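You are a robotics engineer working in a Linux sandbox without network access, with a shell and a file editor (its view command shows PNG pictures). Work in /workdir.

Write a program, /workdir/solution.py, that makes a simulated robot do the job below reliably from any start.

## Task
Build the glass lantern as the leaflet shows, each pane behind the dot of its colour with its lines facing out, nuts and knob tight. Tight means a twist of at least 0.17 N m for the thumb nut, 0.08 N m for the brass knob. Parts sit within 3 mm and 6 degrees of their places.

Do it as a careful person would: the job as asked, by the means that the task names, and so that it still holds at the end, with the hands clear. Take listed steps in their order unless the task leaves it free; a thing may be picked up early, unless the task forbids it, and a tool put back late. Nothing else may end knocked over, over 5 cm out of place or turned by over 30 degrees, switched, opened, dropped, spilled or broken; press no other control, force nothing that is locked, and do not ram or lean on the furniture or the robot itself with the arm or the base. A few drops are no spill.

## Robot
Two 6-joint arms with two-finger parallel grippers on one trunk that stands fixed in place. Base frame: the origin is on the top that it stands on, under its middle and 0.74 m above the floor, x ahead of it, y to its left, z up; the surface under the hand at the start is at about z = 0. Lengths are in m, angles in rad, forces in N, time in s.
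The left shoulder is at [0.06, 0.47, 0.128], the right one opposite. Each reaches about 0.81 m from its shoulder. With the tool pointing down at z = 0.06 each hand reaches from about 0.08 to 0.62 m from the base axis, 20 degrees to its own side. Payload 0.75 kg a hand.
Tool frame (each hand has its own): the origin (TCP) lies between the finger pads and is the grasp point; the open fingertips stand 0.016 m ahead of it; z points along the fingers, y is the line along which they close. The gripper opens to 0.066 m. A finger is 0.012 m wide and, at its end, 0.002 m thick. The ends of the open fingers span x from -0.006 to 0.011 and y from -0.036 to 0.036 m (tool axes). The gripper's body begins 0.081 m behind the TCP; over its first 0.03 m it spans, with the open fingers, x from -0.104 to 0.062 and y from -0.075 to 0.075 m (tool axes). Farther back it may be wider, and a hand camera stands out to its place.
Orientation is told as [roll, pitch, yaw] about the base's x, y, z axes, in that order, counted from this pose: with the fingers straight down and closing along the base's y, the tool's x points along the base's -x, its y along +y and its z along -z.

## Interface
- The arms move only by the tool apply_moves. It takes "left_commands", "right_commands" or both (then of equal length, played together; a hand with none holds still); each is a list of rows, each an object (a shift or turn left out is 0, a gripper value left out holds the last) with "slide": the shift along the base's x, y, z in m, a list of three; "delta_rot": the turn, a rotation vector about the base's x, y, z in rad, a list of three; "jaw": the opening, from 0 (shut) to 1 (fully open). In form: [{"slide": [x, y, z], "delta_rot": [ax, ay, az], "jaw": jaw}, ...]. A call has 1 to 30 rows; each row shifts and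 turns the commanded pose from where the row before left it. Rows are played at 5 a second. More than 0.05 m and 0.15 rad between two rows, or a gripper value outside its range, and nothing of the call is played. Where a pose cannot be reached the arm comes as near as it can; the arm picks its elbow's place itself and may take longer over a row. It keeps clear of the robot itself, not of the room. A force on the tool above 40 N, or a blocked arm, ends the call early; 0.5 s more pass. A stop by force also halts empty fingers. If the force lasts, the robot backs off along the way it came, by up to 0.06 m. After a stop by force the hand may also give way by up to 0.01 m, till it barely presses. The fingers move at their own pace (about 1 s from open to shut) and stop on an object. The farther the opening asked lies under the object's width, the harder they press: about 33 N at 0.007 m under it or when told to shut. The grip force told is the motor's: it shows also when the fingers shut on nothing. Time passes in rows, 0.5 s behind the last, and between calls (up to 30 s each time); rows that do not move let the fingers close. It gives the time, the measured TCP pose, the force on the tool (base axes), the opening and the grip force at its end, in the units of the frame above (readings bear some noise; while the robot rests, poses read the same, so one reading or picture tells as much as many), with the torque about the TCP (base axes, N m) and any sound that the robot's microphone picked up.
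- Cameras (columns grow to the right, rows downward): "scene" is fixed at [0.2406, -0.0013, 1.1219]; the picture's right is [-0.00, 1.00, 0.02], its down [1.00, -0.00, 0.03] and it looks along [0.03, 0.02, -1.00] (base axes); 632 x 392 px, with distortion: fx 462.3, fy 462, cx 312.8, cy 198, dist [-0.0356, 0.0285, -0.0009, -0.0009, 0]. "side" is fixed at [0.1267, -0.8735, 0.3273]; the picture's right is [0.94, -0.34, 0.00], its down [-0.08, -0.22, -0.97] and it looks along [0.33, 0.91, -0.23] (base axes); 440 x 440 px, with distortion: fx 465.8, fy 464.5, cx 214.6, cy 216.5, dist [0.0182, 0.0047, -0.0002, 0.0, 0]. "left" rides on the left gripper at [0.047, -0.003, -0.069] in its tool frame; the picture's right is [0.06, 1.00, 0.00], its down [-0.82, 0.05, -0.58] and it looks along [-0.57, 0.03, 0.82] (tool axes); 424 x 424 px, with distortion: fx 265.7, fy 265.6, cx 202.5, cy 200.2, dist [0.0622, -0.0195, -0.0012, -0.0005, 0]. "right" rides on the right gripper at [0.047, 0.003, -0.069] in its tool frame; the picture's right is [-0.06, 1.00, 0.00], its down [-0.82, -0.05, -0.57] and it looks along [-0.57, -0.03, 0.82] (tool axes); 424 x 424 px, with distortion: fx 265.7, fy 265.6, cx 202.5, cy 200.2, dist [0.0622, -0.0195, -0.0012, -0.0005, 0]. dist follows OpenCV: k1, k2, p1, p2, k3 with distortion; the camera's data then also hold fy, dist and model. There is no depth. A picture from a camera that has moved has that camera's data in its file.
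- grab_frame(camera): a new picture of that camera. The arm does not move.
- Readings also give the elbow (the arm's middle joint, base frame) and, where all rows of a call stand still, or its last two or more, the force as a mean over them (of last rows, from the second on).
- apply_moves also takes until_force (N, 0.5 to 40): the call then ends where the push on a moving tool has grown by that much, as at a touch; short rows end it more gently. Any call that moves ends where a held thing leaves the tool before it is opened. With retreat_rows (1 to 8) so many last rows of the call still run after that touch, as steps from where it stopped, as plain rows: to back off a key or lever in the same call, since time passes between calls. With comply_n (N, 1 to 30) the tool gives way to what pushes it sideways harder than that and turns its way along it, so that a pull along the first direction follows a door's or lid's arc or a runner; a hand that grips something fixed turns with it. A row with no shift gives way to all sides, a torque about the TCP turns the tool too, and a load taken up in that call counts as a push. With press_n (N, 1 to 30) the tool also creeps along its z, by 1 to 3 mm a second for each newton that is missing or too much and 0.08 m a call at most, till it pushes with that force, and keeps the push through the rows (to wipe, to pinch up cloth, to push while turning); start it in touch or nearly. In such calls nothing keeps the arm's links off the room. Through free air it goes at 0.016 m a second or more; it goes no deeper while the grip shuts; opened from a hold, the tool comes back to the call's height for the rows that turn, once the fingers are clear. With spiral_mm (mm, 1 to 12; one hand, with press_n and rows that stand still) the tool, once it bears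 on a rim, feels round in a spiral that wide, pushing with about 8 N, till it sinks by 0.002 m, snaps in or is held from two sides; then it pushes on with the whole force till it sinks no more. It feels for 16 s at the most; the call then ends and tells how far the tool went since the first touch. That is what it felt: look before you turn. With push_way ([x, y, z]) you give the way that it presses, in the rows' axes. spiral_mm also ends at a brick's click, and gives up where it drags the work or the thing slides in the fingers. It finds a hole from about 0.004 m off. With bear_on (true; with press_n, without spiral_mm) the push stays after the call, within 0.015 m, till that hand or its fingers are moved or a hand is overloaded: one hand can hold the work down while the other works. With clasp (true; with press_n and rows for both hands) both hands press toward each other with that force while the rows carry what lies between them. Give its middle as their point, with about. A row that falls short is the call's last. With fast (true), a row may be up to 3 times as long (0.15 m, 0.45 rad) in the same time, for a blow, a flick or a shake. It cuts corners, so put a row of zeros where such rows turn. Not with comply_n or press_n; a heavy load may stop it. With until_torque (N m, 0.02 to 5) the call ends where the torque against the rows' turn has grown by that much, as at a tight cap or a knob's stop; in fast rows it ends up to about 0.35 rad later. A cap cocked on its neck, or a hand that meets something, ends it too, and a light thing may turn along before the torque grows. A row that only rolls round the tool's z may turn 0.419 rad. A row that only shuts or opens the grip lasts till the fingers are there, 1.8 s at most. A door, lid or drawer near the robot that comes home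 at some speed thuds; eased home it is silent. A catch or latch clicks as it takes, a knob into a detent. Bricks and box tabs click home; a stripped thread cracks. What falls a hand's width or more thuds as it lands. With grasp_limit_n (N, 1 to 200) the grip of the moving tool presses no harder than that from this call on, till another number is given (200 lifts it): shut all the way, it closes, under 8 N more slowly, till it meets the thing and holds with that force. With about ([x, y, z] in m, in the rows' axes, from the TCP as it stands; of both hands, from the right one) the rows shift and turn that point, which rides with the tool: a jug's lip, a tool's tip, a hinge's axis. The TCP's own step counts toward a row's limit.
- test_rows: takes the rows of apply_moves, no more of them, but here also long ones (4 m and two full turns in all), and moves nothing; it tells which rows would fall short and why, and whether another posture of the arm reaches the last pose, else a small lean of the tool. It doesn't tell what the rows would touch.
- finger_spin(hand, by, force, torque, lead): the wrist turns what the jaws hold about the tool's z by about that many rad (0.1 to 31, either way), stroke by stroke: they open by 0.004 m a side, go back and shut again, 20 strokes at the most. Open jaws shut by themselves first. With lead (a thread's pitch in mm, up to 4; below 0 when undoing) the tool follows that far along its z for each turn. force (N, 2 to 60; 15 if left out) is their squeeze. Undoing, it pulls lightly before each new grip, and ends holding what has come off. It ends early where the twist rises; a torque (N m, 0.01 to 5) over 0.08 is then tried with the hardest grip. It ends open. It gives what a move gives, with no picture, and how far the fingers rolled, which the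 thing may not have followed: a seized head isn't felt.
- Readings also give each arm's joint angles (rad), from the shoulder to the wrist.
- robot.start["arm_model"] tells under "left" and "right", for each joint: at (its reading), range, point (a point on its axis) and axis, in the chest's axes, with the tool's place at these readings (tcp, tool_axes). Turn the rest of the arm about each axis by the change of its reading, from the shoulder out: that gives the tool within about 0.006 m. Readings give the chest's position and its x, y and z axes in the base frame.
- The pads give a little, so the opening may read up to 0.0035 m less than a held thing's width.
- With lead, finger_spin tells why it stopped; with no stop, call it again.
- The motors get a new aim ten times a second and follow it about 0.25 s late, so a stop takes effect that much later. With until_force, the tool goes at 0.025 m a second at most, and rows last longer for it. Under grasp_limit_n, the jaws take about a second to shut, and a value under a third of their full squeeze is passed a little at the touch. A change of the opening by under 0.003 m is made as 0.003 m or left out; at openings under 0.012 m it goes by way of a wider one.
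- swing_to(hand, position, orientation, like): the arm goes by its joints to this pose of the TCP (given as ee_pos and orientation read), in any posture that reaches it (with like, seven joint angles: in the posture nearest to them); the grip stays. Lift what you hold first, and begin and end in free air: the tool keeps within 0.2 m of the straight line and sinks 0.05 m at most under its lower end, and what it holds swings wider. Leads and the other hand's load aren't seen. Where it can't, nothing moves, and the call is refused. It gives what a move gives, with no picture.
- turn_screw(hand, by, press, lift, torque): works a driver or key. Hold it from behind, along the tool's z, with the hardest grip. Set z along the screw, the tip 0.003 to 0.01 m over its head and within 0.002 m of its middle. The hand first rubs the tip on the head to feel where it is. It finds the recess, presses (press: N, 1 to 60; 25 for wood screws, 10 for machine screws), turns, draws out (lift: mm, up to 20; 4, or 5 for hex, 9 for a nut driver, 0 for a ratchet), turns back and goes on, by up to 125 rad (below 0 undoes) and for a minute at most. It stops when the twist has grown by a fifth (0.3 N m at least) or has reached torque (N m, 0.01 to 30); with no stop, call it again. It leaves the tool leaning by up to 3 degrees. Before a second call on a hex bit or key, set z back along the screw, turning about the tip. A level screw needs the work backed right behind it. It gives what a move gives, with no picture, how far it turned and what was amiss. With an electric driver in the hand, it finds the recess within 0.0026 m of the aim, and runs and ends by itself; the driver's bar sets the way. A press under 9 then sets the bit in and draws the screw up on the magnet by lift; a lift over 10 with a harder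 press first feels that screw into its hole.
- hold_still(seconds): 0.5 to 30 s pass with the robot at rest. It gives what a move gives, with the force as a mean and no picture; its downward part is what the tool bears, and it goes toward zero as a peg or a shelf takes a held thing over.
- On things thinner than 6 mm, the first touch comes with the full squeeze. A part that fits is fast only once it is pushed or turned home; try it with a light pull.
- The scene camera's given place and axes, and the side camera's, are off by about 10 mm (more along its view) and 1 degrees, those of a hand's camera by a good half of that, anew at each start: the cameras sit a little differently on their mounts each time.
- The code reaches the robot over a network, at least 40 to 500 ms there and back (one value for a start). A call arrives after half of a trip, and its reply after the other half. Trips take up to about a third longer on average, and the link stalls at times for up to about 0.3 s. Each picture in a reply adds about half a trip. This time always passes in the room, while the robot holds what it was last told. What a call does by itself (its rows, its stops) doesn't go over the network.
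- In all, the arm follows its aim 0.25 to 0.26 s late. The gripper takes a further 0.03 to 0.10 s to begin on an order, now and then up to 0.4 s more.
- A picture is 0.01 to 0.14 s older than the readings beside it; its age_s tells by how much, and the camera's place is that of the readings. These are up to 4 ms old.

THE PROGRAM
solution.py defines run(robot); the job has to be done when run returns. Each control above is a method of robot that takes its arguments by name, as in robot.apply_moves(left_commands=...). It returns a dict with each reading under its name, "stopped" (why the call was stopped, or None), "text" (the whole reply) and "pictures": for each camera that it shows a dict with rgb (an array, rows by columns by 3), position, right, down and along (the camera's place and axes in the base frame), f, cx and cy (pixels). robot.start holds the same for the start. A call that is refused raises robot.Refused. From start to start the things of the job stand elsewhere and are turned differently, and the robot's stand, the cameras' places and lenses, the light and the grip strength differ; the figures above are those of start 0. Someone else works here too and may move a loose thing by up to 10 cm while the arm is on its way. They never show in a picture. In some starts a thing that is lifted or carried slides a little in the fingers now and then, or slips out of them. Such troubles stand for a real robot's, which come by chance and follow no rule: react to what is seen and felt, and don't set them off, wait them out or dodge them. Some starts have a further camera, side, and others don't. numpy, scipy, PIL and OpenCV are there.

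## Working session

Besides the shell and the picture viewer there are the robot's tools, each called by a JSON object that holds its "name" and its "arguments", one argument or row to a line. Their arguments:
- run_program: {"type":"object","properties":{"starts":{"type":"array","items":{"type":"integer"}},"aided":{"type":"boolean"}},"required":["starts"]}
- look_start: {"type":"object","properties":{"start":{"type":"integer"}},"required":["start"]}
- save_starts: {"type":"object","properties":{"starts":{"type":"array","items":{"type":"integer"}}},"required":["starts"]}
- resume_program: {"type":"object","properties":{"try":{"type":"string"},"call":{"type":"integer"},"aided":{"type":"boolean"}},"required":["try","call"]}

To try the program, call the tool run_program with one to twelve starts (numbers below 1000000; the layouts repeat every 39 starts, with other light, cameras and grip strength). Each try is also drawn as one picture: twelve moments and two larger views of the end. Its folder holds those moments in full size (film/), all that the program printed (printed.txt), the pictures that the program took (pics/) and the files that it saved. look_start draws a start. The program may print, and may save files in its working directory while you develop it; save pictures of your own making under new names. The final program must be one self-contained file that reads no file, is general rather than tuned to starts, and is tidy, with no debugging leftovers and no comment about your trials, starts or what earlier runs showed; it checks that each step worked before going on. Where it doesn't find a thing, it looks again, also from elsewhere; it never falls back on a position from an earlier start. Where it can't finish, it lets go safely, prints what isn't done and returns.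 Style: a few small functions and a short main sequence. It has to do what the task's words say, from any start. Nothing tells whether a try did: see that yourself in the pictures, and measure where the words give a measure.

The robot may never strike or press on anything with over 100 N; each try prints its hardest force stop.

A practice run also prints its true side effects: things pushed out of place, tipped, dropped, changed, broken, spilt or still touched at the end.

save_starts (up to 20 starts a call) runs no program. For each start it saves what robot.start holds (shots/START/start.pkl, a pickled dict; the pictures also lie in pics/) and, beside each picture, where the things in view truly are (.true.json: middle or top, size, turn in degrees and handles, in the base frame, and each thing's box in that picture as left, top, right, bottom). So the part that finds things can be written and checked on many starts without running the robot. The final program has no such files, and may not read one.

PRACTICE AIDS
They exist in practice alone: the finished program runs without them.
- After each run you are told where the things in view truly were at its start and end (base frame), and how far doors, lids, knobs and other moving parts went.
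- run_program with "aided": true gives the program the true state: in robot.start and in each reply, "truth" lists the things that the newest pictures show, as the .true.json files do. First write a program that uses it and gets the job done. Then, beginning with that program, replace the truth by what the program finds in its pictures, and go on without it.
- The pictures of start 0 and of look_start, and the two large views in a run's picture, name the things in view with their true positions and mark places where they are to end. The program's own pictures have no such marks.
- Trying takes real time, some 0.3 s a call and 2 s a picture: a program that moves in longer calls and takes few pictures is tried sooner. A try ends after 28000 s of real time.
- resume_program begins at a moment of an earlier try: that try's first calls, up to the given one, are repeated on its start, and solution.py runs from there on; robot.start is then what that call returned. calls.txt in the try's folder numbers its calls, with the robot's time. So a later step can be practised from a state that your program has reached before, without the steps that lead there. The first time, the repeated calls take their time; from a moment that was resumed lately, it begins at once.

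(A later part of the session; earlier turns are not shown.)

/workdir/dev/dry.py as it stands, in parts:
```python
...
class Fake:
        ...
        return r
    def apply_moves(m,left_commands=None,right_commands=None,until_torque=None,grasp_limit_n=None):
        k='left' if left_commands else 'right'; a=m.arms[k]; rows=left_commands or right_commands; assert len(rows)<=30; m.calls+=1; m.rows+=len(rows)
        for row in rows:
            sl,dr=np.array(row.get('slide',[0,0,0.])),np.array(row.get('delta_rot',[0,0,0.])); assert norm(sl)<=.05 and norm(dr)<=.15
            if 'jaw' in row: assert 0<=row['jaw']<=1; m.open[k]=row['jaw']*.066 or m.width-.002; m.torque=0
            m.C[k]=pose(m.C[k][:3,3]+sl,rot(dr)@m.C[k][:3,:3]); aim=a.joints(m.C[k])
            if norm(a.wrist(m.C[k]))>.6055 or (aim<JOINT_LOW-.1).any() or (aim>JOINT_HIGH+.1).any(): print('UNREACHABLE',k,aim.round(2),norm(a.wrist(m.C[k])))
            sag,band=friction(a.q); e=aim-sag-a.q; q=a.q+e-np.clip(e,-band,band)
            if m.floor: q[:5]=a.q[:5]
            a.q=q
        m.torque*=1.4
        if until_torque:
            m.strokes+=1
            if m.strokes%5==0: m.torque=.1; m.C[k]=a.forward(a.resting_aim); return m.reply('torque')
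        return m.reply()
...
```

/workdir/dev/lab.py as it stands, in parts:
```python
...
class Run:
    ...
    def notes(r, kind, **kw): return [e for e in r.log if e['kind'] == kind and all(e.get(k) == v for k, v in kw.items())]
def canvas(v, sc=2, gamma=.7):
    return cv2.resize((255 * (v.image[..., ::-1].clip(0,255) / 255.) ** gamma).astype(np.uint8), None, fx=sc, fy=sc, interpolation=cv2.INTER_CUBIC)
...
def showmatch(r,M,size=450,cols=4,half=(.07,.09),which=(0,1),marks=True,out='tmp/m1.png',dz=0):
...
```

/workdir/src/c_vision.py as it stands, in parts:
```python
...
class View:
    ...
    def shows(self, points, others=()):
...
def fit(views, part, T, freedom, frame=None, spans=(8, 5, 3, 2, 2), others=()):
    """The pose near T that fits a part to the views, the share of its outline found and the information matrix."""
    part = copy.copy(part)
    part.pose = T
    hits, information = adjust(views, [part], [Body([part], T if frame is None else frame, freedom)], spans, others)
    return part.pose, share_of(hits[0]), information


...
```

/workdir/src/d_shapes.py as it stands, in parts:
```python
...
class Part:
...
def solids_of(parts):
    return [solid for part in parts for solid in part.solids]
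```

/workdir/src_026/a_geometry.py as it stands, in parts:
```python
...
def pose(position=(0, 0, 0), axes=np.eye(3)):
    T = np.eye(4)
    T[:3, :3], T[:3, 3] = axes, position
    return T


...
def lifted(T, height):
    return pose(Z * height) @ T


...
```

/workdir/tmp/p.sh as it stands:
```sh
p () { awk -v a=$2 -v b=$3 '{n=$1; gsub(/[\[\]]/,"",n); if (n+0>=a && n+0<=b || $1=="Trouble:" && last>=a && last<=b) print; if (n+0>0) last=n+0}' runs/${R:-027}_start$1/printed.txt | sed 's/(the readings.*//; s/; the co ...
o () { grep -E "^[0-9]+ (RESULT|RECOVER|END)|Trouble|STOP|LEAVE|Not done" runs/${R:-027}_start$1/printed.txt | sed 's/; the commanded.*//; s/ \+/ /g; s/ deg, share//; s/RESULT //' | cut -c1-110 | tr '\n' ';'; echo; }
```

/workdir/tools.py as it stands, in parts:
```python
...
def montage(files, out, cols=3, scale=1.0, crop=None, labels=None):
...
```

View /workdir/tmp/m1.png

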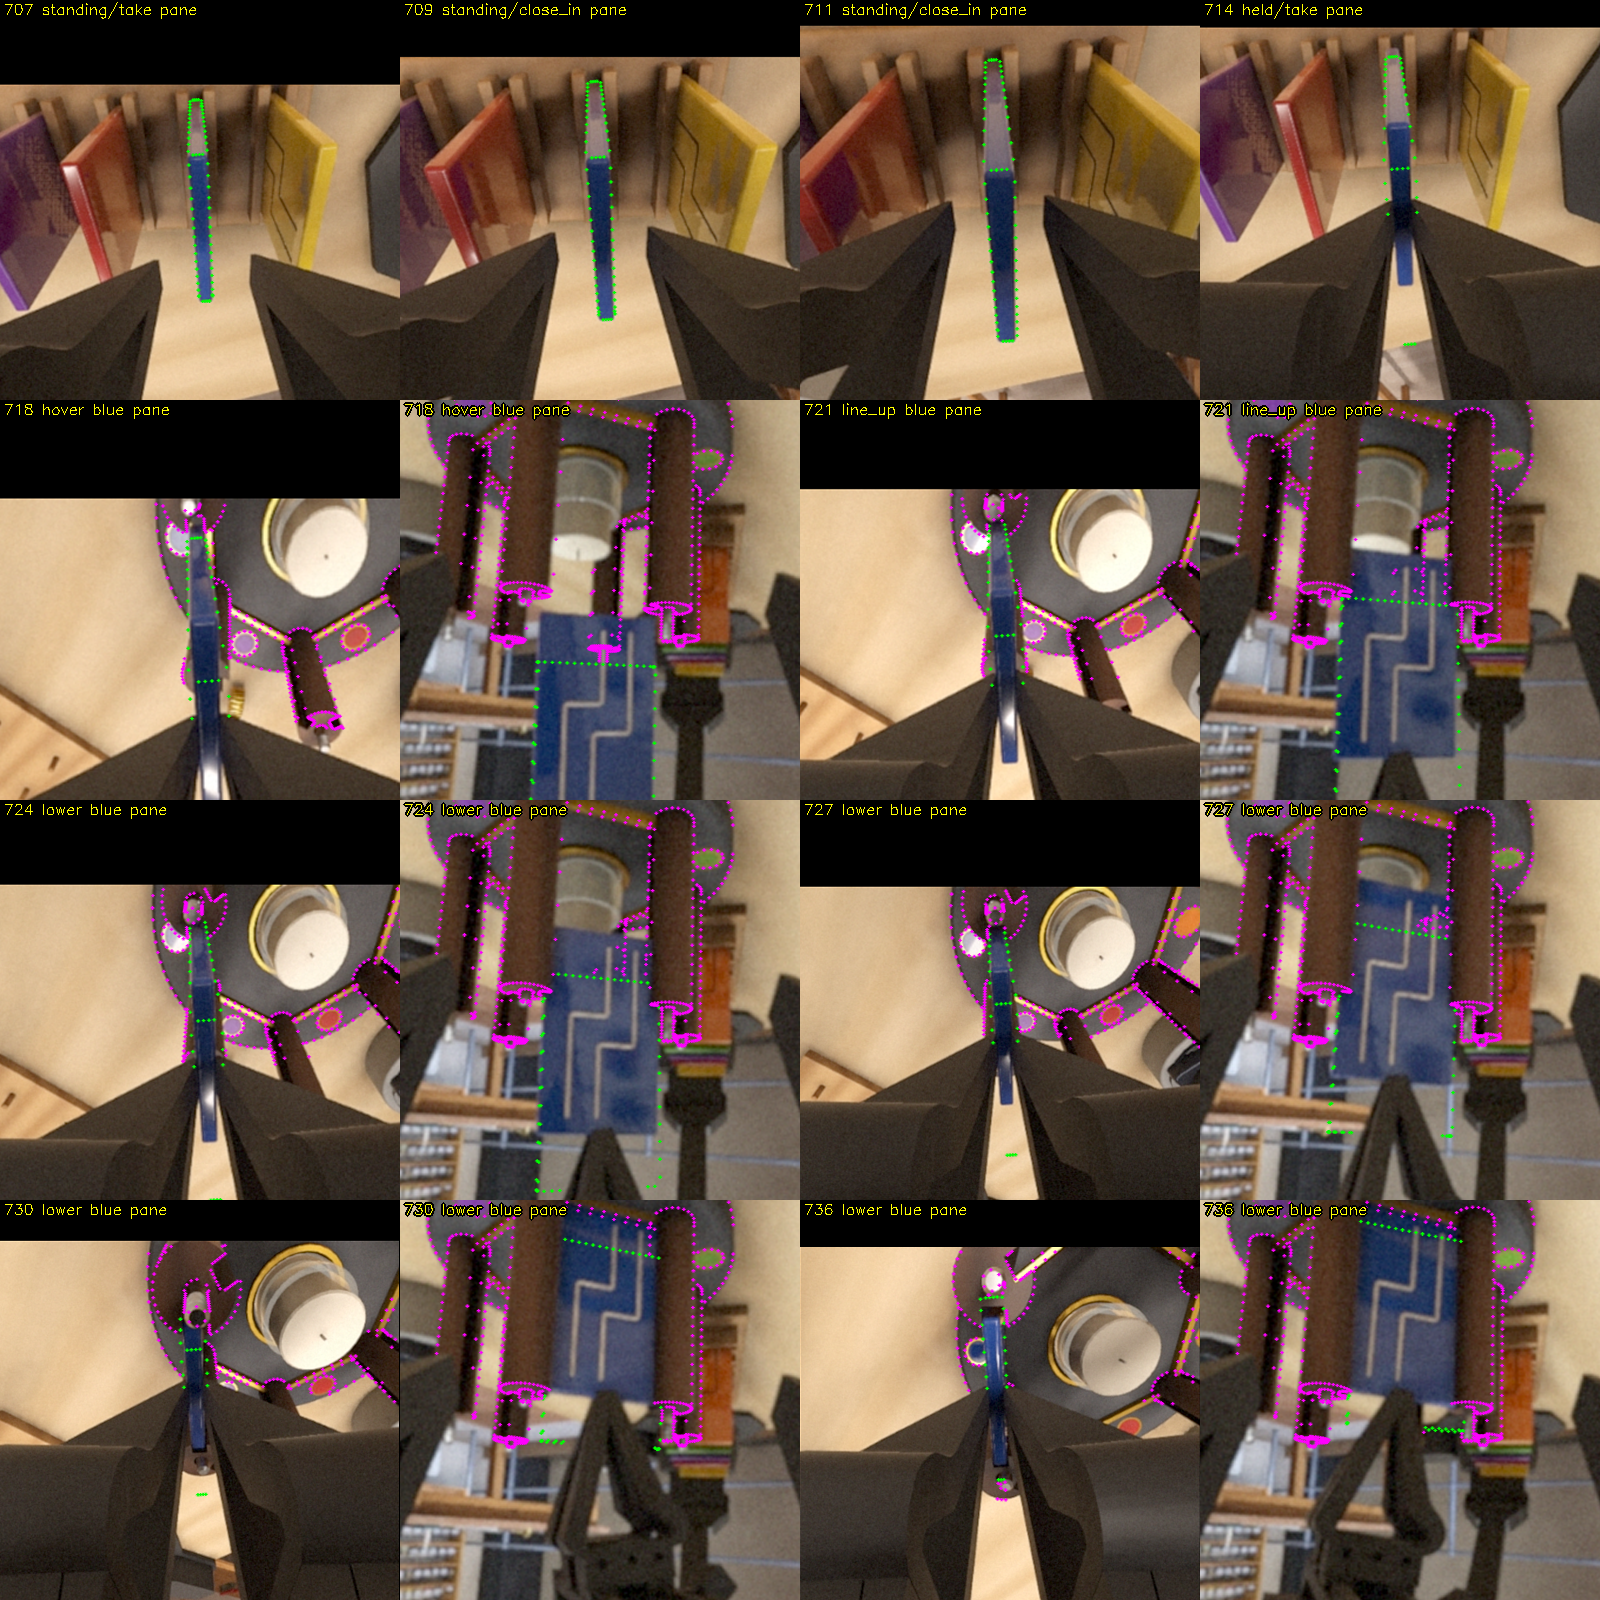

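```bash
cd /workdir; . tmp/p.sh; export R=028; W=200 p 75 95 125; grep STOCK runs/028_start75/printed.txt; echo; W=200 p 67 98 112;  grep STOCK runs/028_start67/printed.txt | head -4; for s in 43 48 67 75 76 80; do echo $s $(grep "held/take" runs/028_start$s/printed.txt | awk '{printf "%s:%s:%s ", $4,$5,$9}'); done
```

```text
102 STOCK complete 55s ring(572,359,15) cap(503,-327,1) candle(404,-107,1) cup(412,-311,0) nut(141,105,0) nut(193,362,15) nut(201,434,13) knob(358,-207,0)
102 LANE [0.304 0.05 ] [0.242 0.032] [0.18 0.014] over 0.110 -> 0.034 room 0.005
 102 plan nut left cost 0.01 lean 0.00 q5 0.22 -> -0.04 (0.1s)
 106 standing/take nut 0.87 n[64] 0.6 0.3 -1.3 0 0 0
 108 standing/close_in nut 0.77 n[64] 0.1 0.2 0.5 0 0 0
 110 standing/close_in nut 0.69 n[65] -0.2 -0.7 -0.7 0 0 0
 111 grip nut opening 0.0241 off 1.9 -0.9 0 
 113 held/take nut 0.72 n[35] -0.3 -0.2 -0.6 0.6 0 0
 [114] STOP apply_moves stopped in row 5 (left hand): the held thing left the tool
Trouble: stopped in row 5 (left hand): the held thing left the tool
114 RECOVER
102 STOCK complete 55s ring(572,359,15) cap(503,-327,1) candle(404,-107,1) cup(412,-311,0) nut(141,105,0) nut(193,362,15) nut(201,434,13) knob(358,-207,0)
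185 STOCK {'nut': -1} 26s ring(572,359,15) cap(503,-327,1) candle(405,-107,1) cup(412,-311,0) nut(200,434,14) nut(193,362,14) knob(358,-207,0)
288 STOCK {'nut': -1} 16s ring(572,359,15) cap(503,-327,1) candle(404,-107,1) cup(412,-311,0) nut(200,434,13) nut(192,361,14) knob(358,-208,0)
418 STOCK {'nut': -1} 20s ring(572,358,15) cap(503,-326,1) candle(403,-107,1) cup(412,-311,1) nut(193,362,14) nut(200,433,14) knob(358,-208,0)
1269 STOCK {'pane': -1, 'nut': -1} 11s ring(571,358,15) cap(502,-326,2) nut(199,434,13) nut(191,362,14) knob(357,-207,0)

103 STOCK complete 44s ring(567,299,13) cap(605,-361,0) candle(514,-228,0) cup(215,-115,0) nut(208,285,13) nut(175,9,0) nut(206,226,14) knob(504,-406,-1)
103 LANE [ 0.375 -0.051] [ 0.302 -0.044] [ 0.228 -0.038] over 0.133 -> 0.000 room 0.015
 103 plan cup right cost 0.01 lean 0.00 q5 -0.15 -> -0.05 (0.4s)
 105 standing/take cup 0.66 n[136] -0.3 0.5 -0.2 0 0 0
 107 standing/close_in cup 0.01 n[135] -0.2 0.1 0 0 0 0
 109 standing/close_in cup 0.01 n[135] -1.1 -0.3 -1.1 0 0 0
 110 grip cup opening 0.0000 off 0.6 -0.8 1.8 
Trouble: the fingers missed the cup
110 RECOVER
103 STOCK complete 44s ring(567,299,13) cap(605,-361,0) candle(514,-228,0) cup(215,-115,0) nut(208,285,13) nut(175,9,0) nut(206,226,14) knob(504,-406,-1)
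182 STOCK complete 21s ring(566,299,14) cap(605,-361,0) candle(514,-229,0) cup(216,-49,-1) nut(174,9,0) nut(209,285,13) nut(207,225,13) knob(504,-406,0)
286 STOCK complete 18s ring(566,299,14) cap(605,-361,-1) candle(514,-228,0) cup(216,-49,0) nut(207,225,13) nut(175,9,-1) nut(208,286,14) knob(504,-406,-1)
450 STOCK complete 20s ring(566,299,14) cap(605,-361,0) candle(514,-229,0) cup(126,-188,0) nut(110,133,0) nut(207,225,13) nut(208,286,14) knob(504,-406,-1)
43 cup:0.65:-0.1 cup:0.66:-0.1 candle:0.78:-0.1 post:0.89:0.0 post:0.95:0.1 post:0.97:-0.2 post:0.93:-0.2 post:0.94:0.1 post:0.98:0.4 pane:0.80:0.3 pane:0.83:0.2 pane:0.90:0.2 pane:0.81:0.2 pane:0.91:0.1 pane:0.73:-0.7 ring:0.91:0.9 nut:0.78:-1.0
48 candle:0.57:-0.6 cup:0.74:1.8 candle:0.70:-0.1 post:0.91:0.8 post:0.90:-0.2 post:0.84:-0.0 post:0.85:0.0 post:0.92:0.2 post:0.94:0.2 pane:0.79:-0.2 pane:0.77:2.1 pane:0.74:0.7 pane:0.94:0.5 pane:0.92:0.0 pane:0.78:0.3 ring:0.62:4.3 nut:0.70:-0.1
67 cup:0.66:0.3 nut:0.93:-0.2 cup:0.65:0.0 candle:0.76:-0.2 post:0.93:-0.0 post:0.98:0.1 post:0.91:-0.0 post:0.94:-0.0 post:0.94:-0.1 post:0.94:-0.4 pane:0.84:0.4 pane:0.85:0.4 pane:0.84:-0.1 pane:0.79:-0.4 pane:0.75:0.9 pane:0.79:-0.4 ring:0.74:0.1 nut:0.82:-0.9 nut:0.74:-1.2 nut:0.76:0.2 nut:0.79:-0.2
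75 nut:0.72:-0.6 cup:0.61:-0.1 candle:0.67:-0.6 post:0.84:-0.3 post:0.72:0.2 post:0.83:0.2 post:0.84:0.7 post:0.81:-0.6 post:0.83:0.3 pane:0.66:1.4
76 cup:0.62:-0.3 candle:0.84:-0.6 post:0.98:0.2 post:0.97:0.1 post:0.92:0.1 post:0.91:0.4 post:0.97:-0.3 post:0.98:-0.2 pane:0.84:-0.6 pane:0.78:0.6 pane:0.63:0.1 pane:0.75:0.1 pane:0.54:5.6
80 cup:0.69:-0.0 candle:0.84:-0.5 post:0.99:0.5 post:0.98:-0.1 post:0.94:0.1 post:0.99:0.1 post:0.99:-0.3 post:0.93:-0.4 pane:0.71:0.4 pane:0.93:-0.1 pane:0.92:-0.8 pane:0.86:-0.1 pane:0.80:0.4 pane:0.78:0.4 ring:0.83:-0.9 nut:0.79:-0.1 nut:0.70:0.3 nut:0.83:0.5 nut:0.74:-0.6 cap:0.88:0.3 knob:0.86:-1.1
```

```bash
cd /workdir; cat > tmp/a.py <<'E'
from dev.lab import *
r=Run('028_start75')
for c in (112,114,115,116):
    n,kw,q=r.replies[c]; print(c,len(kw.get('left_commands',kw.get('right_commands',[]))),q['text'][:700].replace('\n',' | '));print()
print(np.round([x['slide'] for x in r.replies[114][1]['left_commands']],3)[:8])
e=r.notes('survey')[1]
V=[Vw(r,v) for v in e['views']]
c=np.array([.141,.105,0])
V=sorted([v for v in V if v.shows(c[None])[0]],key=lambda v:norm(v.pose[:3,3]-c))[:6]
montage([canvas(v,1.2) for v in V],'tmp/m1.png',3)
E
./py tmp/a.py; ls runs/028_start75 runs/028_start75/film
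```

```text
112 9 time: 272.7 | left_ee_pos: [0.1377, 0.1111, 0.0791] | left_orientation: [-0.044, 0.002, -1.539] | left_ft_force: [0.0, -1.5, -8.6] | left_wrist_torque: [-0.32, -0.16, 0.01] | left_gripper_width: 0.0241 | left_finger_force: 18.0 | left_joint angles: [1.335, 0.147, 0.0, 1.901, 0.047, 1.105, -0.227] | left_elbow: [0.0842, 0.37, 0.4159] | right_ee_pos: [0.2509, -0.5555, 0.2811] | right_orientation: [-0.035, 0.002, 0.014] | right_ft_force: [-3.3, 1.2, -1.3] | right_wrist_torque: [-0.01, 0.09, 0.04] | right_gripper_width: 0.066 | right_finger_force: 0.0 | right_joint angles: [-0.389, -0.485, 0.0, 1.857, -0.033, 1.759, -0.41] | right_elbow: [-0.0208, -0.4371, 0.4209] | left joints allow a turn about the tool's z of: [2.793, -3.142]

114 8 time: 275.7 | left_ee_pos: [0.1222, 0.1847, 0.0966] | left_orientation: [-0.04, 0.007, -1.284] | left_ft_force: [1.5, -3.5, 1.9] | left_wrist_torque: [0.35, 0.18, 0.0] | left_gripper_width: 0.0 | left_finger_force: 0.2 | left_joint angles: [1.328, -0.112, 0.0, 2.154, 0.045, 1.105, 0.023] | left_elbow: [0.0661, 0.4449, 0.433] | right_ee_pos: [0.251, -0.5556, 0.2811] | right_orientation: [-0.035, 0.002, 0.014] | right_ft_force: [-1.4, 2.0, -3.5] | right_wrist_torque: [-0.13, -0.22, -0.01] | right_gripper_width: 0.066 | right_finger_force: 0.1 | right_joint angles: [-0.389, -0.485, 0.0, 1.855, -0.033, 1.759, -0.41] | right_elbow: [-0.0208, -0.4371, 0.4209] | left joints allow a turn about the tool's z of: [2.967, -2.967] | chest 

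115 2 time: 276.9 | left_ee_pos: [0.1214, 0.1846, 0.0968] | left_orientation: [-0.038, 0.007, -1.284] | left_ft_force: [-1.7, 3.2, -0.8] | left_wrist_torque: [-0.18, -0.13, -0.03] | left_gripper_width: 0.0 | left_finger_force: 0.0 | left_joint angles: [1.332, -0.112, 0.0, 2.154, 0.044, 1.105, 0.028] | left_elbow: [0.0661, 0.4449, 0.433] | right_ee_pos: [0.251, -0.5556, 0.2812] | right_orientation: [-0.035, 0.002, 0.014] | right_ft_force: [-0.8, 1.4, -3.2] | right_wrist_torque: [-0.14, -0.18, -0.01] | right_gripper_width: 0.066 | right_finger_force: 0.1 | right_joint angles: [-0.389, -0.485, 0.0, 1.855, -0.033, 1.759, -0.41] | right_elbow: [-0.0208, -0.4371, 0.4209] | left joints allow a turn about the tool's z of: [2.967, -2.967] | 

116 1 time: 278.5 | left_ee_pos: [0.1215, 0.1846, 0.0969] | left_orientation: [-0.04, 0.007, -1.284] | left_ft_force: [-1.6, 0.9, -0.1] | left_mean force: [-1.45, 1.69, -0.08] | left_wrist_torque: [-0.2, -0.11, 0.02] | left_gripper_width: 0.0389 | left_finger_force: 0.1 | left_joint angles: [1.33, -0.112, 0.0, 2.154, 0.045, 1.105, 0.024] | left_elbow: [0.0661, 0.4449, 0.433] | right_ee_pos: [0.251, -0.5556, 0.2813] | right_orientation: [-0.035, 0.002, 0.012] | right_ft_force: [-0.2, 1.6, -2.6] | right_mean force: [-0.7, 0.8, -2.24] | right_wrist_torque: [-0.12, -0.21, -0.01] | right_gripper_width: 0.066 | right_finger_force: 0.1 | right_joint angles: [-0.389, -0.485, 0.0, 1.855, -0.033, 1.759, -0.41] | right_elbow: [-0.0208, -0.4371

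[[-0.    -0.     0.022]
 [-0.006  0.031 -0.007]
 [-0.005  0.024 -0.002]
 [-0.005  0.025 -0.002]
 [ 0.    -0.    -0.018]
 [ 0.    -0.    -0.009]
 [-0.     0.002 -0.011]
 [ 0.     0.     0.   ]]
runs/028_start75:
calls.txt
film
film.png
log.pkl
pics
printed.txt
solution.py

runs/028_start75/film:
00_0s.png
01_65s.png
02_118s.png
03_202s.png
04_336s.png
05_543s.png
06_768s.png
07_1016s.png
08_1256s.png
09_1547s.png
10_1908s.png
11_2278s.png
```

View /workdir/tmp/m1.png

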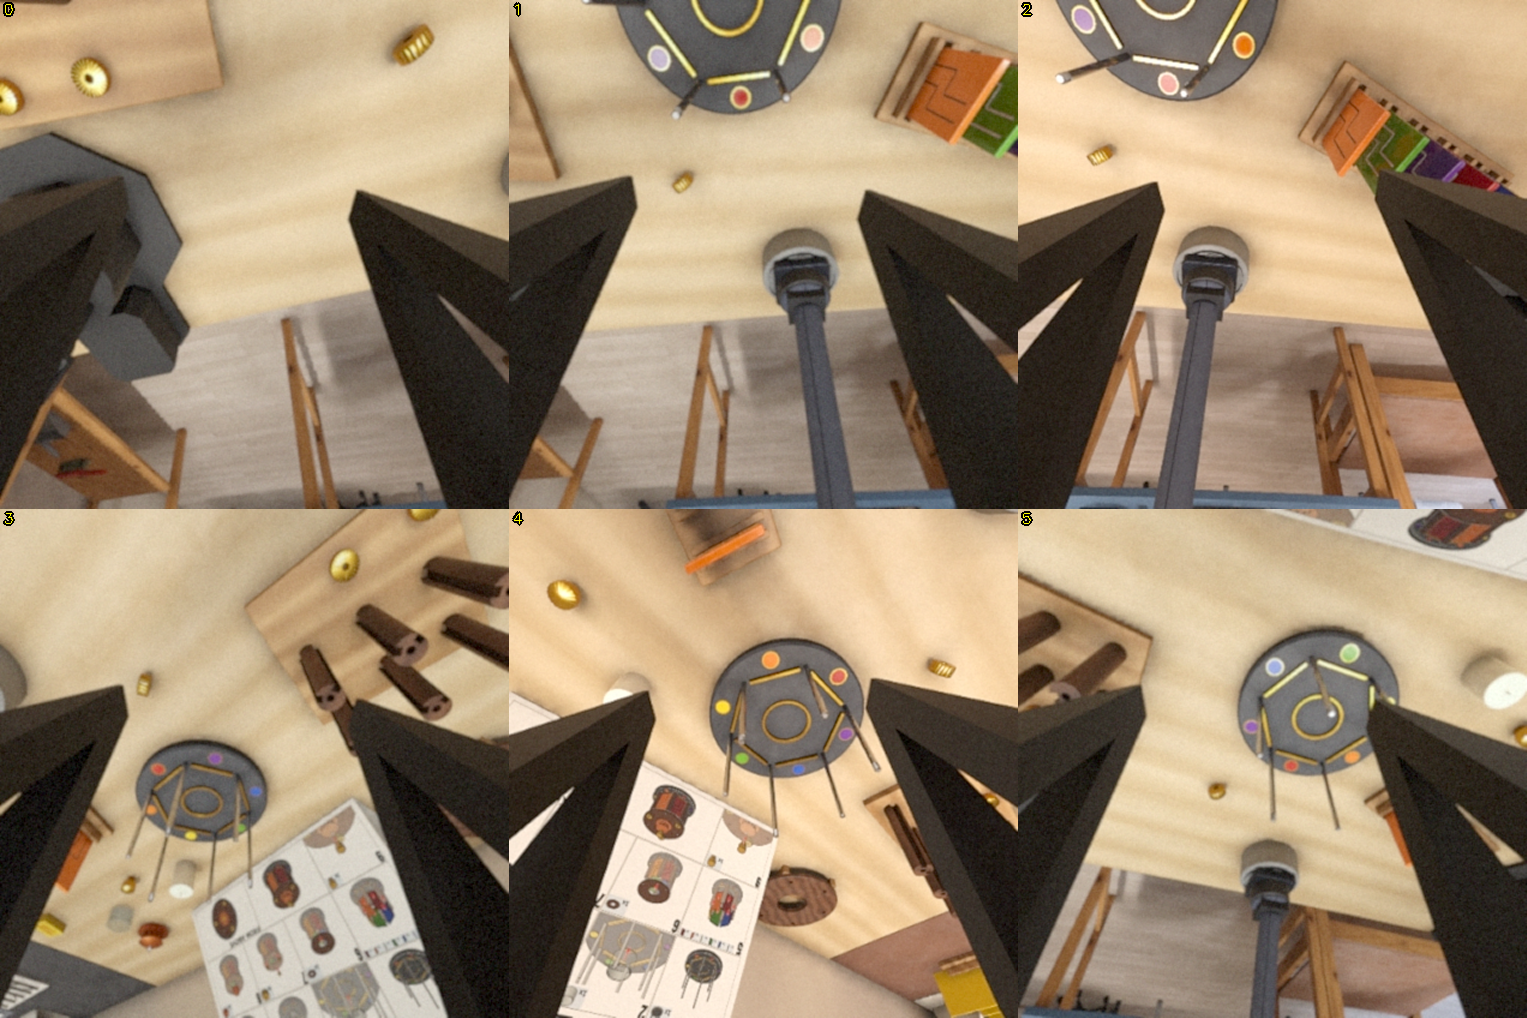

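```bash
cd /workdir; for d in runs/02[0-8]_*; do echo "$(basename $d): takes $(grep -c 'held/take\|fit take\|held take' $d/printed.txt) | $(grep -B3 'STOP.*left the tool' $d/printed.txt | grep -oE '^ *\[?[0-9]+\]? (STOP|fit held/[a-z_]+ [a-z]+)' | tr -s ' \n' ' ' | cut -c1-160) | low: $(grep 'held/take' $d/printed.txt | awk '($5<0.66&&$4!="cup"&&$4!="candle")||$9>3||$9<-3{printf "%s:%s:%s:%s ", $1,$4,$5,$9}') | moved: $(grep 'fit standing/' $d/printed.txt | awk '$5<0.3{printf "%s:%s ", $1,$4}')"; done
```

```text
020_start7: takes 13 |  | low:  | moved: 
021_start1: takes 0 |  | low:  | moved: 
021_start10: takes 0 |  | low:  | moved: 
021_start16: takes 0 |  | low:  | moved: 
021_start2: takes 0 |  | low:  | moved: 
021_start25: takes 0 |  | low:  | moved: 
021_start27: takes 0 |  | low:  | moved: 
021_start34: takes 0 |  | low:  | moved: 
021_start4: takes 0 |  | low:  | moved: 
022_start7: takes 0 |  | low:  | moved: 
023_start22: takes 8 |  [298] STOP  | low: 265:ring:0.60:0.0 289:nut:0.65:-0.7  | moved: 
023_start24: takes 8 |  [302] STOP  | low: 267:ring:0.56:-0.0 287:nut:0.72:3.3  | moved: 
023_start7: takes 9 |  [330] STOP  | low: 266:ring:0.65:1.6  | moved: 
024_start2: takes 11 |  [733] STOP  | low: 564:nut:0.57:-1.1 681:nut:0.62:-1.0  | moved: 
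024_start25: takes 15 |  | low:  | moved: 
024_start4: takes 10 |  | low:  | moved: 
024_start7: takes 10 |  [405] STOP  | low:  | moved: 428:nut 430:nut 616:nut 618:nut 620:nut 622:nut 
025_start4: takes 0 |  | low:  | moved: 
026_start43: takes 17 |  | low:  | moved: 
026_start48: takes 19 |  629 fit held/line_up nut [630] STOP [733] STOP [735] STOP [977] STOP [1028] STOP  | low:  | moved: 
026_start56: takes 15 |  677 fit held/height_held ring [678] STOP  | low:  | moved: 
026_start66: takes 11 |  | low:  | moved: 
026_start67: takes 14 |  | low: 496:pane:0.88:6.0 520:pane:0.88:7.6  | moved: 
026_start75: takes 20 |  894 fit held/is_caught nut [895] STOP  | low: 764:nut:0.64:-1.4 981:nut:0.46:0.4  | moved: 
026_start76: takes 19 |  878 fit held/line_up nut [879] STOP  | low: 836:nut:0.65:-0.5  | moved: 
026_start80: takes 14 |  | low: 538:pane:0.84:3.4  | moved: 
027_start48: takes 10 |  | low:  | moved: 1000:pane 
027_start56: takes 9 |  | low:  | moved: 
027_start66: takes 10 |  | low:  | moved: 
027_start75: takes 18 |  [1122] STOP  | low: 1051:ring:0.60:-0.7 1078:nut:0.65:-0.7  | moved: 
028_start43: takes 17 |  [945] STOP  | low:  | moved: 
028_start48: takes 17 |  [1024] STOP [1053] STOP  | low: 758:ring:0.62:4.3  | moved: 
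028_start67: takes 21 |  [1392] STOP [1412] STOP  | low:  | moved: 107:cup 109:cup 
028_start75: takes 10 |  113 fit held/take nut [114] STOP  | low:  | moved: 1197:pane 
028_start76: takes 13 |  | low: 588:pane:0.63:0.1 660:pane:0.54:5.6  | moved: 
028_start80: takes 21 |  [1025] STOP [1054] STOP [1712] STOP [1742] STOP  | low:  | moved: 
```

```bash
cd /workdir; cat > tmp/a.py <<'E'
from dev.lab import *
import sys,os
runs=sorted(os.path.basename(d) for d in glob.glob('runs/02[678]_*'))[int(sys.argv[1])::2]
for run in runs:
    r=Run(run); out=[]
    for f in r.notes('fit',tag='held/take'):
        v=Vw(r,f['view']); p=Part(f['what'],f['T0']); o=solids_of([Part(*x) for x in f['parts']])
        fr,frame=f['args'][:2]; S=[]
        for dz in np.arange(.006,-.032,-.003):
            T,sh,_=fit([v],p,lifted(p.pose,dz),fr,frame,(5,3,2,2),o); S.append((sh,(T-p.pose)[2,3]*1e3))
        b=max(S); near=max(x for x in S if abs(x[1])<3) if any(abs(x[1])<3 for x in S) else (0,0); far=max([x for x in S if abs(x[1])>5] or [(0,0)])
        if far[0]>near[0]-.08: out.append('%d %s near %.2f far %.2f@%.0f'%(f['call'],f['what'],near[0],*far))
    print(run,'; '.join(out),flush=True)
E
(./py tmp/a.py 0 > tmp/o0.txt 2>&1 &  ./py tmp/a.py 1 > tmp/o1.txt 2>&1; wait); sort tmp/o0.txt tmp/o1.txt
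```

```text
026_start43 517 pane near 0.79 far 0.72@-7
026_start48 480 pane near 0.73 far 0.65@-13; 505 pane near 0.81 far 0.73@-9
026_start56 488 pane near 0.73 far 0.75@7; 514 pane near 0.69 far 0.74@6; 564 pane near 0.71 far 0.63@-22; 586 pane near 0.72 far 0.73@6; 610 pane near 0.72 far 0.72@6
026_start66 504 pane near 0.84 far 0.77@-15
026_start67 470 pane near 0.83 far 0.82@6; 496 pane near 0.84 far 0.81@-15; 520 pane near 0.74 far 0.83@6
026_start75 
026_start76 453 pane near 0.82 far 0.76@-12; 477 pane near 0.85 far 0.82@-5
026_start80 563 pane near 0.79 far 0.75@-14
027_start48 553 pane near 0.77 far 0.75@-5
027_start56 485 pane near 0.78 far 0.78@6
027_start66 
027_start75 775 pane near 0.84 far 0.80@-5; 944 pane near 0.71 far 0.74@-6
028_start43 530 pane near 0.80 far 0.73@-12; 611 pane near 0.90 far 0.82@-5; 651 pane near 0.81 far 0.76@-8
028_start48 
028_start67 864 pane near 0.79 far 0.80@5; 902 pane near 0.75 far 0.76@6; 937 pane near 0.82 far 0.85@-5
028_start75 714 pane near 0.61 far 0.87@-26
028_start76 499 pane near 0.84 far 0.82@-13; 540 pane near 0.83 far 0.78@-6; 622 pane near 0.75 far 0.72@-6; 660 pane near 0.49 far 0.65@-31
028_start80 
```

```bash
cd /workdir; . tmp/p.sh; export R=028; W=110 p 48 745 872 | grep -v "M line_up" | head -50; cat > tmp/a.py <<'E'
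from dev.lab import *
import collections
D=collections.defaultdict(list)
for d in ('43','48','67','75','76','80'):
    r=Run('028_start'+d)
    for m in r.notes('match'):
        if (d=='76' and m['call']>660) or (d=='75' and m['call']>714) or (d=='80' and m['call']>1283): continue
        D[m['what'],m['tag']].append(m['share'])
for k in sorted(D): print(k,len(D[k]),np.percentile(D[k],[0,10,50,90]).round(2))
E
./py tmp/a.py
```

```text
 746 M leave 0.96/54 L 0.87/674 off 0 0.4 -0.3 -1.3 tilt 0 0 | part 0.3 -0.1 -0.1
746 RESULT green pane [-0. 0.4 -0.3] -1.3 deg, share 0.96
746 ---- top ring
 746 plan ring left cost 0.02 lean 0.00 q5 0.44 -> 0.23 (0.0s)
 749 standing/take ring 0.88 n[152] -0.2 0.7 0.1 0 0 0.3
 751 standing/close_in ring 0.89 n[134] 0 0.4 0.2 0 0 0.1
 753 standing/close_in ring 0.87 n[108] -0.2 -0.1 0.3 0 0 -0.1
 755 standing/close_in ring 0.91 n[113] 0.1 0.1 0.1 0 0 0
 756 grip ring opening 0.0566 off 0.6 0.5 -1.5 
 758 held/take ring 0.62 n[91] -2.5 4.7 4.3 2.0 1.5 1.0
 760 WATCH right d 0.227 dip 0.30 skew 1.01 along 0.64 lean 0.76 (3.1s)
 762 M hover 0.83/297 L 0.79/345 off 0.9 -3.8 35.9 2.2 tilt -3.3 1.0 | part -1.2 0.7 -3.6
 771 LINED probe [0. 0.] off [-0.53 0.45 0.98] turn -0.2 tilt [0.2 0.3] [ 2.1 -5.8 6.4]
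 774 M lower 0.90/322 L 0.83/131 off 0.3 0.2 9.0 0.1 tilt 0.1 -0.2 | part -0.2 -0.3 0
 777 M lower 0.89/327 L 0.86/132 off 0.3 0.1 9.2 0.1 tilt 0.2 -0.6 | part 0 0.2 0.4
 780 LINED probe [0. 0.] off [-0.01 0.21 3.95] turn -0.1 tilt [0.3 0.2] [-0.3 -2.3 0.8]
 783 M lower 0.90/318 L 0.84/136 off 0.2 0.3 9.0 0 tilt 0.1 -0.1 | part -0.3 -0.6 -0.3
 786 M lower 0.88/322 L 0.85/130 off 0.2 0.3 9.2 0.1 tilt 0.3 -0.7 | part 0.1 0.2 0.4
 816 LINED probe [0. 1.] off [0.72 1.06 1.77] turn 0.3 tilt [0.4 0. ] [-0.1 -7.5 7.1]
 819 M lower 0.59/324 L 0.60/249 off 1.1 0.3 18.2 0.8 tilt 0.3 -1.0 | part 0.1 0.2 0.6
 825 LINED probe [-0. -1.] off [-0.65 -1.16 3.26] turn -0.3 tilt [ 0.3 -0.1] [ 0.6 -1.8 4.5]
 828 M lower 0.60/326 L 0.58/202 off 0.2 -2.9 18.0 0.3 tilt 0.3 -0.8 | part 0.1 0.1 0.5
 831 LINED probe [1. 0.] off [1.64 0.03 5.83] turn -0.1 tilt [-0.7 -0.4] [ 0.7 -4. 1.3]
 834 M lower 0.62/325 L 0.60/210 off 2.4 -0.9 17.9 0.5 tilt 0.3 -1.0 | part 0.1 0.3 0.4
 837 LINED probe [-1. 0.] off [-1.12 0.42 3.94] turn -0.1 tilt [-0.5 -0.3] [ 1.1 -6. 4.5]
 840 M lower 0.56/324 L 0.63/232 off 0 -0.9 17.7 0.4 tilt 0 -1.2 | part 0 0.1 0.9
 849 LINED probe [0.7 0.7] off [1.51 1.27 1.91] turn 0 tilt [0.3 0.2] [0. 0.4 3. ]
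 852 M lower 0.88/334 L 0.79/143 off 7.8 -5.2 17.6 0.3 tilt 0.3 0 | part 0 -0.1 0.8
 861 LINED probe [-0.7 -0.7] off [-0.01 -0.96 4.05] turn 0.2 tilt [-0.1 -0.1] [ 1. -2.2 5.3]
 864 M lower 0.92/309 L 0.77/126 off -0.3 -1.0 7.0 0.9 tilt 0.8 -0.6 | part -0.2 -0.1 0.1
 867 M lower 0.93/314 L 0.75/135 off 0.1 -0.8 1.5 -0.3 tilt 0.2 -0.5 | part 0.3 0.4 0.7
 871 M leave 0.90/406 L 0.78/144 off 0.1 -0.4 0.2 0 tilt 0 0 | part -0.4 -0.9 0.2
871 RESULT top ring [ 0.1 -0.4 0.2] 0 deg, share 0.90
871 ---- thumb nut 1
 871 plan nut left cost 0.48 lean 0.00 q5 0.09 -> -0.01 (0.1s)
 871 plan nut left cost 0.48 lean 0.00 q5 0.06 -> -0.01 (0.1s)
 871 plan nut left cost 0.49 lean 0.00 q5 0.25 -> -0.01 (0.1s)
('candle', 'hover') 6 [0.76 0.77 0.8  0.86]
('candle', 'leave') 6 [0.78 0.79 0.91 0.94]
('candle', 'line_up') 10 [0.69 0.72 0.76 0.86]
('candle', 'lower') 12 [0.73 0.75 0.8  0.93]
('cap', 'hover') 1 [0.87 0.87 0.87 0.87]
('cap', 'leave') 1 [0.95 0.95 0.95 0.95]
('cap', 'line_up') 1 [0.86 0.86 0.86 0.86]
('cap', 'lower') 1 [0.95 0.95 0.95 0.95]
('cup', 'hover') 6 [0.59 0.6  0.64 0.7 ]
('cup', 'leave') 6 [0.62 0.65 0.7  0.8 ]
('cup', 'line_up') 9 [0.59 0.65 0.73 0.82]
('cup', 'lower') 6 [0.64 0.65 0.74 0.79]
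('knob', 'hover') 1 [0.8 0.8 0.8 0.8]
('knob', 'is_caught') 1 [0.87 0.87 0.87 0.87]
('knob', 'line_up') 2 [0.86 0.87 0.88 0.89]
('knob', 'start_thread') 1 [0.81 0.81 0.81 0.81]
('nut', 'close_in') 163 [0.17 0.75 0.82 0.86]
('nut', 'fasten') 9 [0.15 0.17 0.27 0.34]
('nut', 'hover') 8 [0.62 0.7  0.78 0.84]
('nut', 'is_caught') 8 [0.67 0.68 0.82 0.86]
('nut', 'leave') 5 [0.87 0.89 0.93 0.96]
('nut', 'line_up') 14 [0.61 0.78 0.81 0.86]
('nut', 'start_thread') 8 [0.76 0.76 0.78 0.86]
('pane', 'hover') 28 [0.59 0.73 0.82 0.91]
('pane', 'leave') 28 [0.75 0.77 0.9  0.97]
('pane', 'line_up') 66 [0.68 0.74 0.85 0.92]
('pane', 'lower') 85 [0.4  0.65 0.83 0.92]
('post', 'hover') 37 [0.59 0.78 0.92 0.97]
('post', 'leave') 36 [0.71 0.78 0.87 0.93]
('post', 'line_up') 77 [0.61 0.76 0.9  0.95]
('post', 'lower') 110 [0.7  0.78 0.88 0.95]
('ring', 'hover') 4 [0.82 0.82 0.84 0.88]
('ring', 'leave') 4 [0.89 0.89 0.9  0.91]
('ring', 'line_up') 31 [0.56 0.59 0.63 0.87]
('ring', 'lower') 19 [0.56 0.6  0.88 0.92]
```

```bash
cd /workdir; grep -E "^  (78[0-9]|79[0-9]|80[0-9]|84[0-9]|85[0-9]) M" runs/028_start48/printed.txt | sed 's/ \+/ /g' | cut -c1-170; cat > tmp/a.py <<'E'
from dev.lab import *
r=Run('028_start48')
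M=[m for m in r.notes('match') if m['call'] in (777,789,792,819)]
showmatch(r,M,480,4,half=(.12,.11),dz=.0,out='tmp/m1.png')
E
./py tmp/a.py
```

```text
 780 M line_up 0.85/324 L 0.81/261 off -0.0 0.2 20.9 -0.1 tilt 0.3 0.2 | part 0.3 0.5 0.4 | base -0.3 0.4 0.4 -0.1 | cam -0.6 0.7 0.5
 783 M lower 0.90/318 L 0.84/136 off 0.2 0.3 9.0 -0.0 tilt 0.1 -0.1 | part -0.3 -0.6 -0.3 | base 0.1 -0.7 -0.5 0.2 | cam 0.2 -0.8 -0.5
 786 M lower 0.88/322 L 0.85/130 off 0.2 0.3 9.2 0.1 tilt 0.3 -0.7 | part 0.1 0.2 0.4 | base 0.5 0.2 0.2 -0.0 | cam 0.5 0.4 0.0
 789 M line_up 0.56/321 L 0.68/283 off -2.5 2.6 19.6 -0.1 tilt 1.8 -1.1 | part 0.2 0.9 1.7 | base 1.8 -2.3 1.4 -0.2 | cam 2.0 -2.6 1.7
 792 M line_up 0.58/317 L 0.67/297 off -1.3 4.2 21.0 0.4 tilt 0.1 0.0 | part 0.0 0.1 0.1 | base 0.4 -1.0 0.3 -0.0 | cam 0.1 -1.0 0.2
 795 M line_up 0.56/322 L 0.69/269 off -1.5 2.2 18.5 0.3 tilt 0.1 0.3 | part -0.4 -1.0 -0.7 | base 0.5 -1.2 -0.5 0.2 | cam 0.5 -1.2 0.1
 798 M line_up 0.63/320 L 0.70/284 off -1.6 3.7 19.8 0.4 tilt 1.1 0.3 | part 0.0 0.0 -0.5 | base 1.3 -1.4 -0.8 -0.1 | cam 1.6 -2.1 -0.0
 801 M line_up 0.62/313 L 0.64/317 off -0.4 3.0 23.1 -0.0 tilt 0.4 0.2 | part -0.0 -0.1 -0.3 | base 1.1 -1.1 -0.2 -0.1 | cam 1.1 -1.1 -0.1
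 804 M line_up 0.63/319 L 0.67/290 off -1.7 1.8 20.1 -0.2 tilt 0.3 0.1 | part 0.0 0.0 -0.1 | base 1.1 -0.8 0.5 0.1 | cam 1.2 -0.5 0.3
 807 M line_up 0.61/319 L 0.63/292 off -0.8 2.2 20.7 0.2 tilt 0.0 0.1 | part 0.0 -0.0 -0.1 | base 0.4 -1.0 0.3 -0.1 | cam 0.6 -0.9 0.1
 840 M lower 0.56/324 L 0.63/232 off 0.0 -0.9 17.7 0.4 tilt 0.0 -1.2 | part 0.0 0.1 0.9 | base -0.8 1.2 -0.2 -0.2 | cam -0.8 1.3 -0.2
 843 M line_up 0.61/315 L 0.63/207 off 1.8 -0.3 20.6 0.3 tilt 0.3 0.4 | part 0.0 -0.0 -0.2 | base -0.5 1.4 -1.3 -0.1 | cam -0.6 1.2 -1.0
 846 M line_up 0.60/313 L 0.66/296 off -0.3 2.0 20.6 -0.3 tilt -0.2 -0.4 | part -0.0 0.0 0.2 | base 0.7 -1.9 1.4 0.2 | cam 0.9 -1.6 1.1
 849 M line_up 0.62/320 L 0.62/236 off 1.5 1.3 18.9 0.0 tilt 0.3 0.2 | part 0.0 -0.0 -0.1 | base -0.9 -0.1 -0.2 -0.1 | cam -0.9 -0.0 -0.1
 852 M lower 0.88/334 L 0.79/143 off 7.8 -5.2 17.6 0.3 tilt 0.3 -0.0 | part 0.0 -0.1 0.8 | base -5.0 6.4 -0.7 -0.2 | cam -5.4 6.9 -1.7
 855 M line_up 0.86/309 L 0.76/277 off 0.4 -1.9 23.4 -0.4 tilt -0.4 0.2 | part -0.0 -0.0 -0.0 | base -1.2 0.6 -0.3 0.2 | cam -1.3 1.2 -0.5
 858 M line_up 0.86/317 L 0.82/258 off -1.2 -1.6 19.5 -0.1 tilt 0.2 -0.2 | part -0.0 -0.1 -0.0 | base 0.2 0.2 0.1 0.1 | cam 0.2 0.1 0.1
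```

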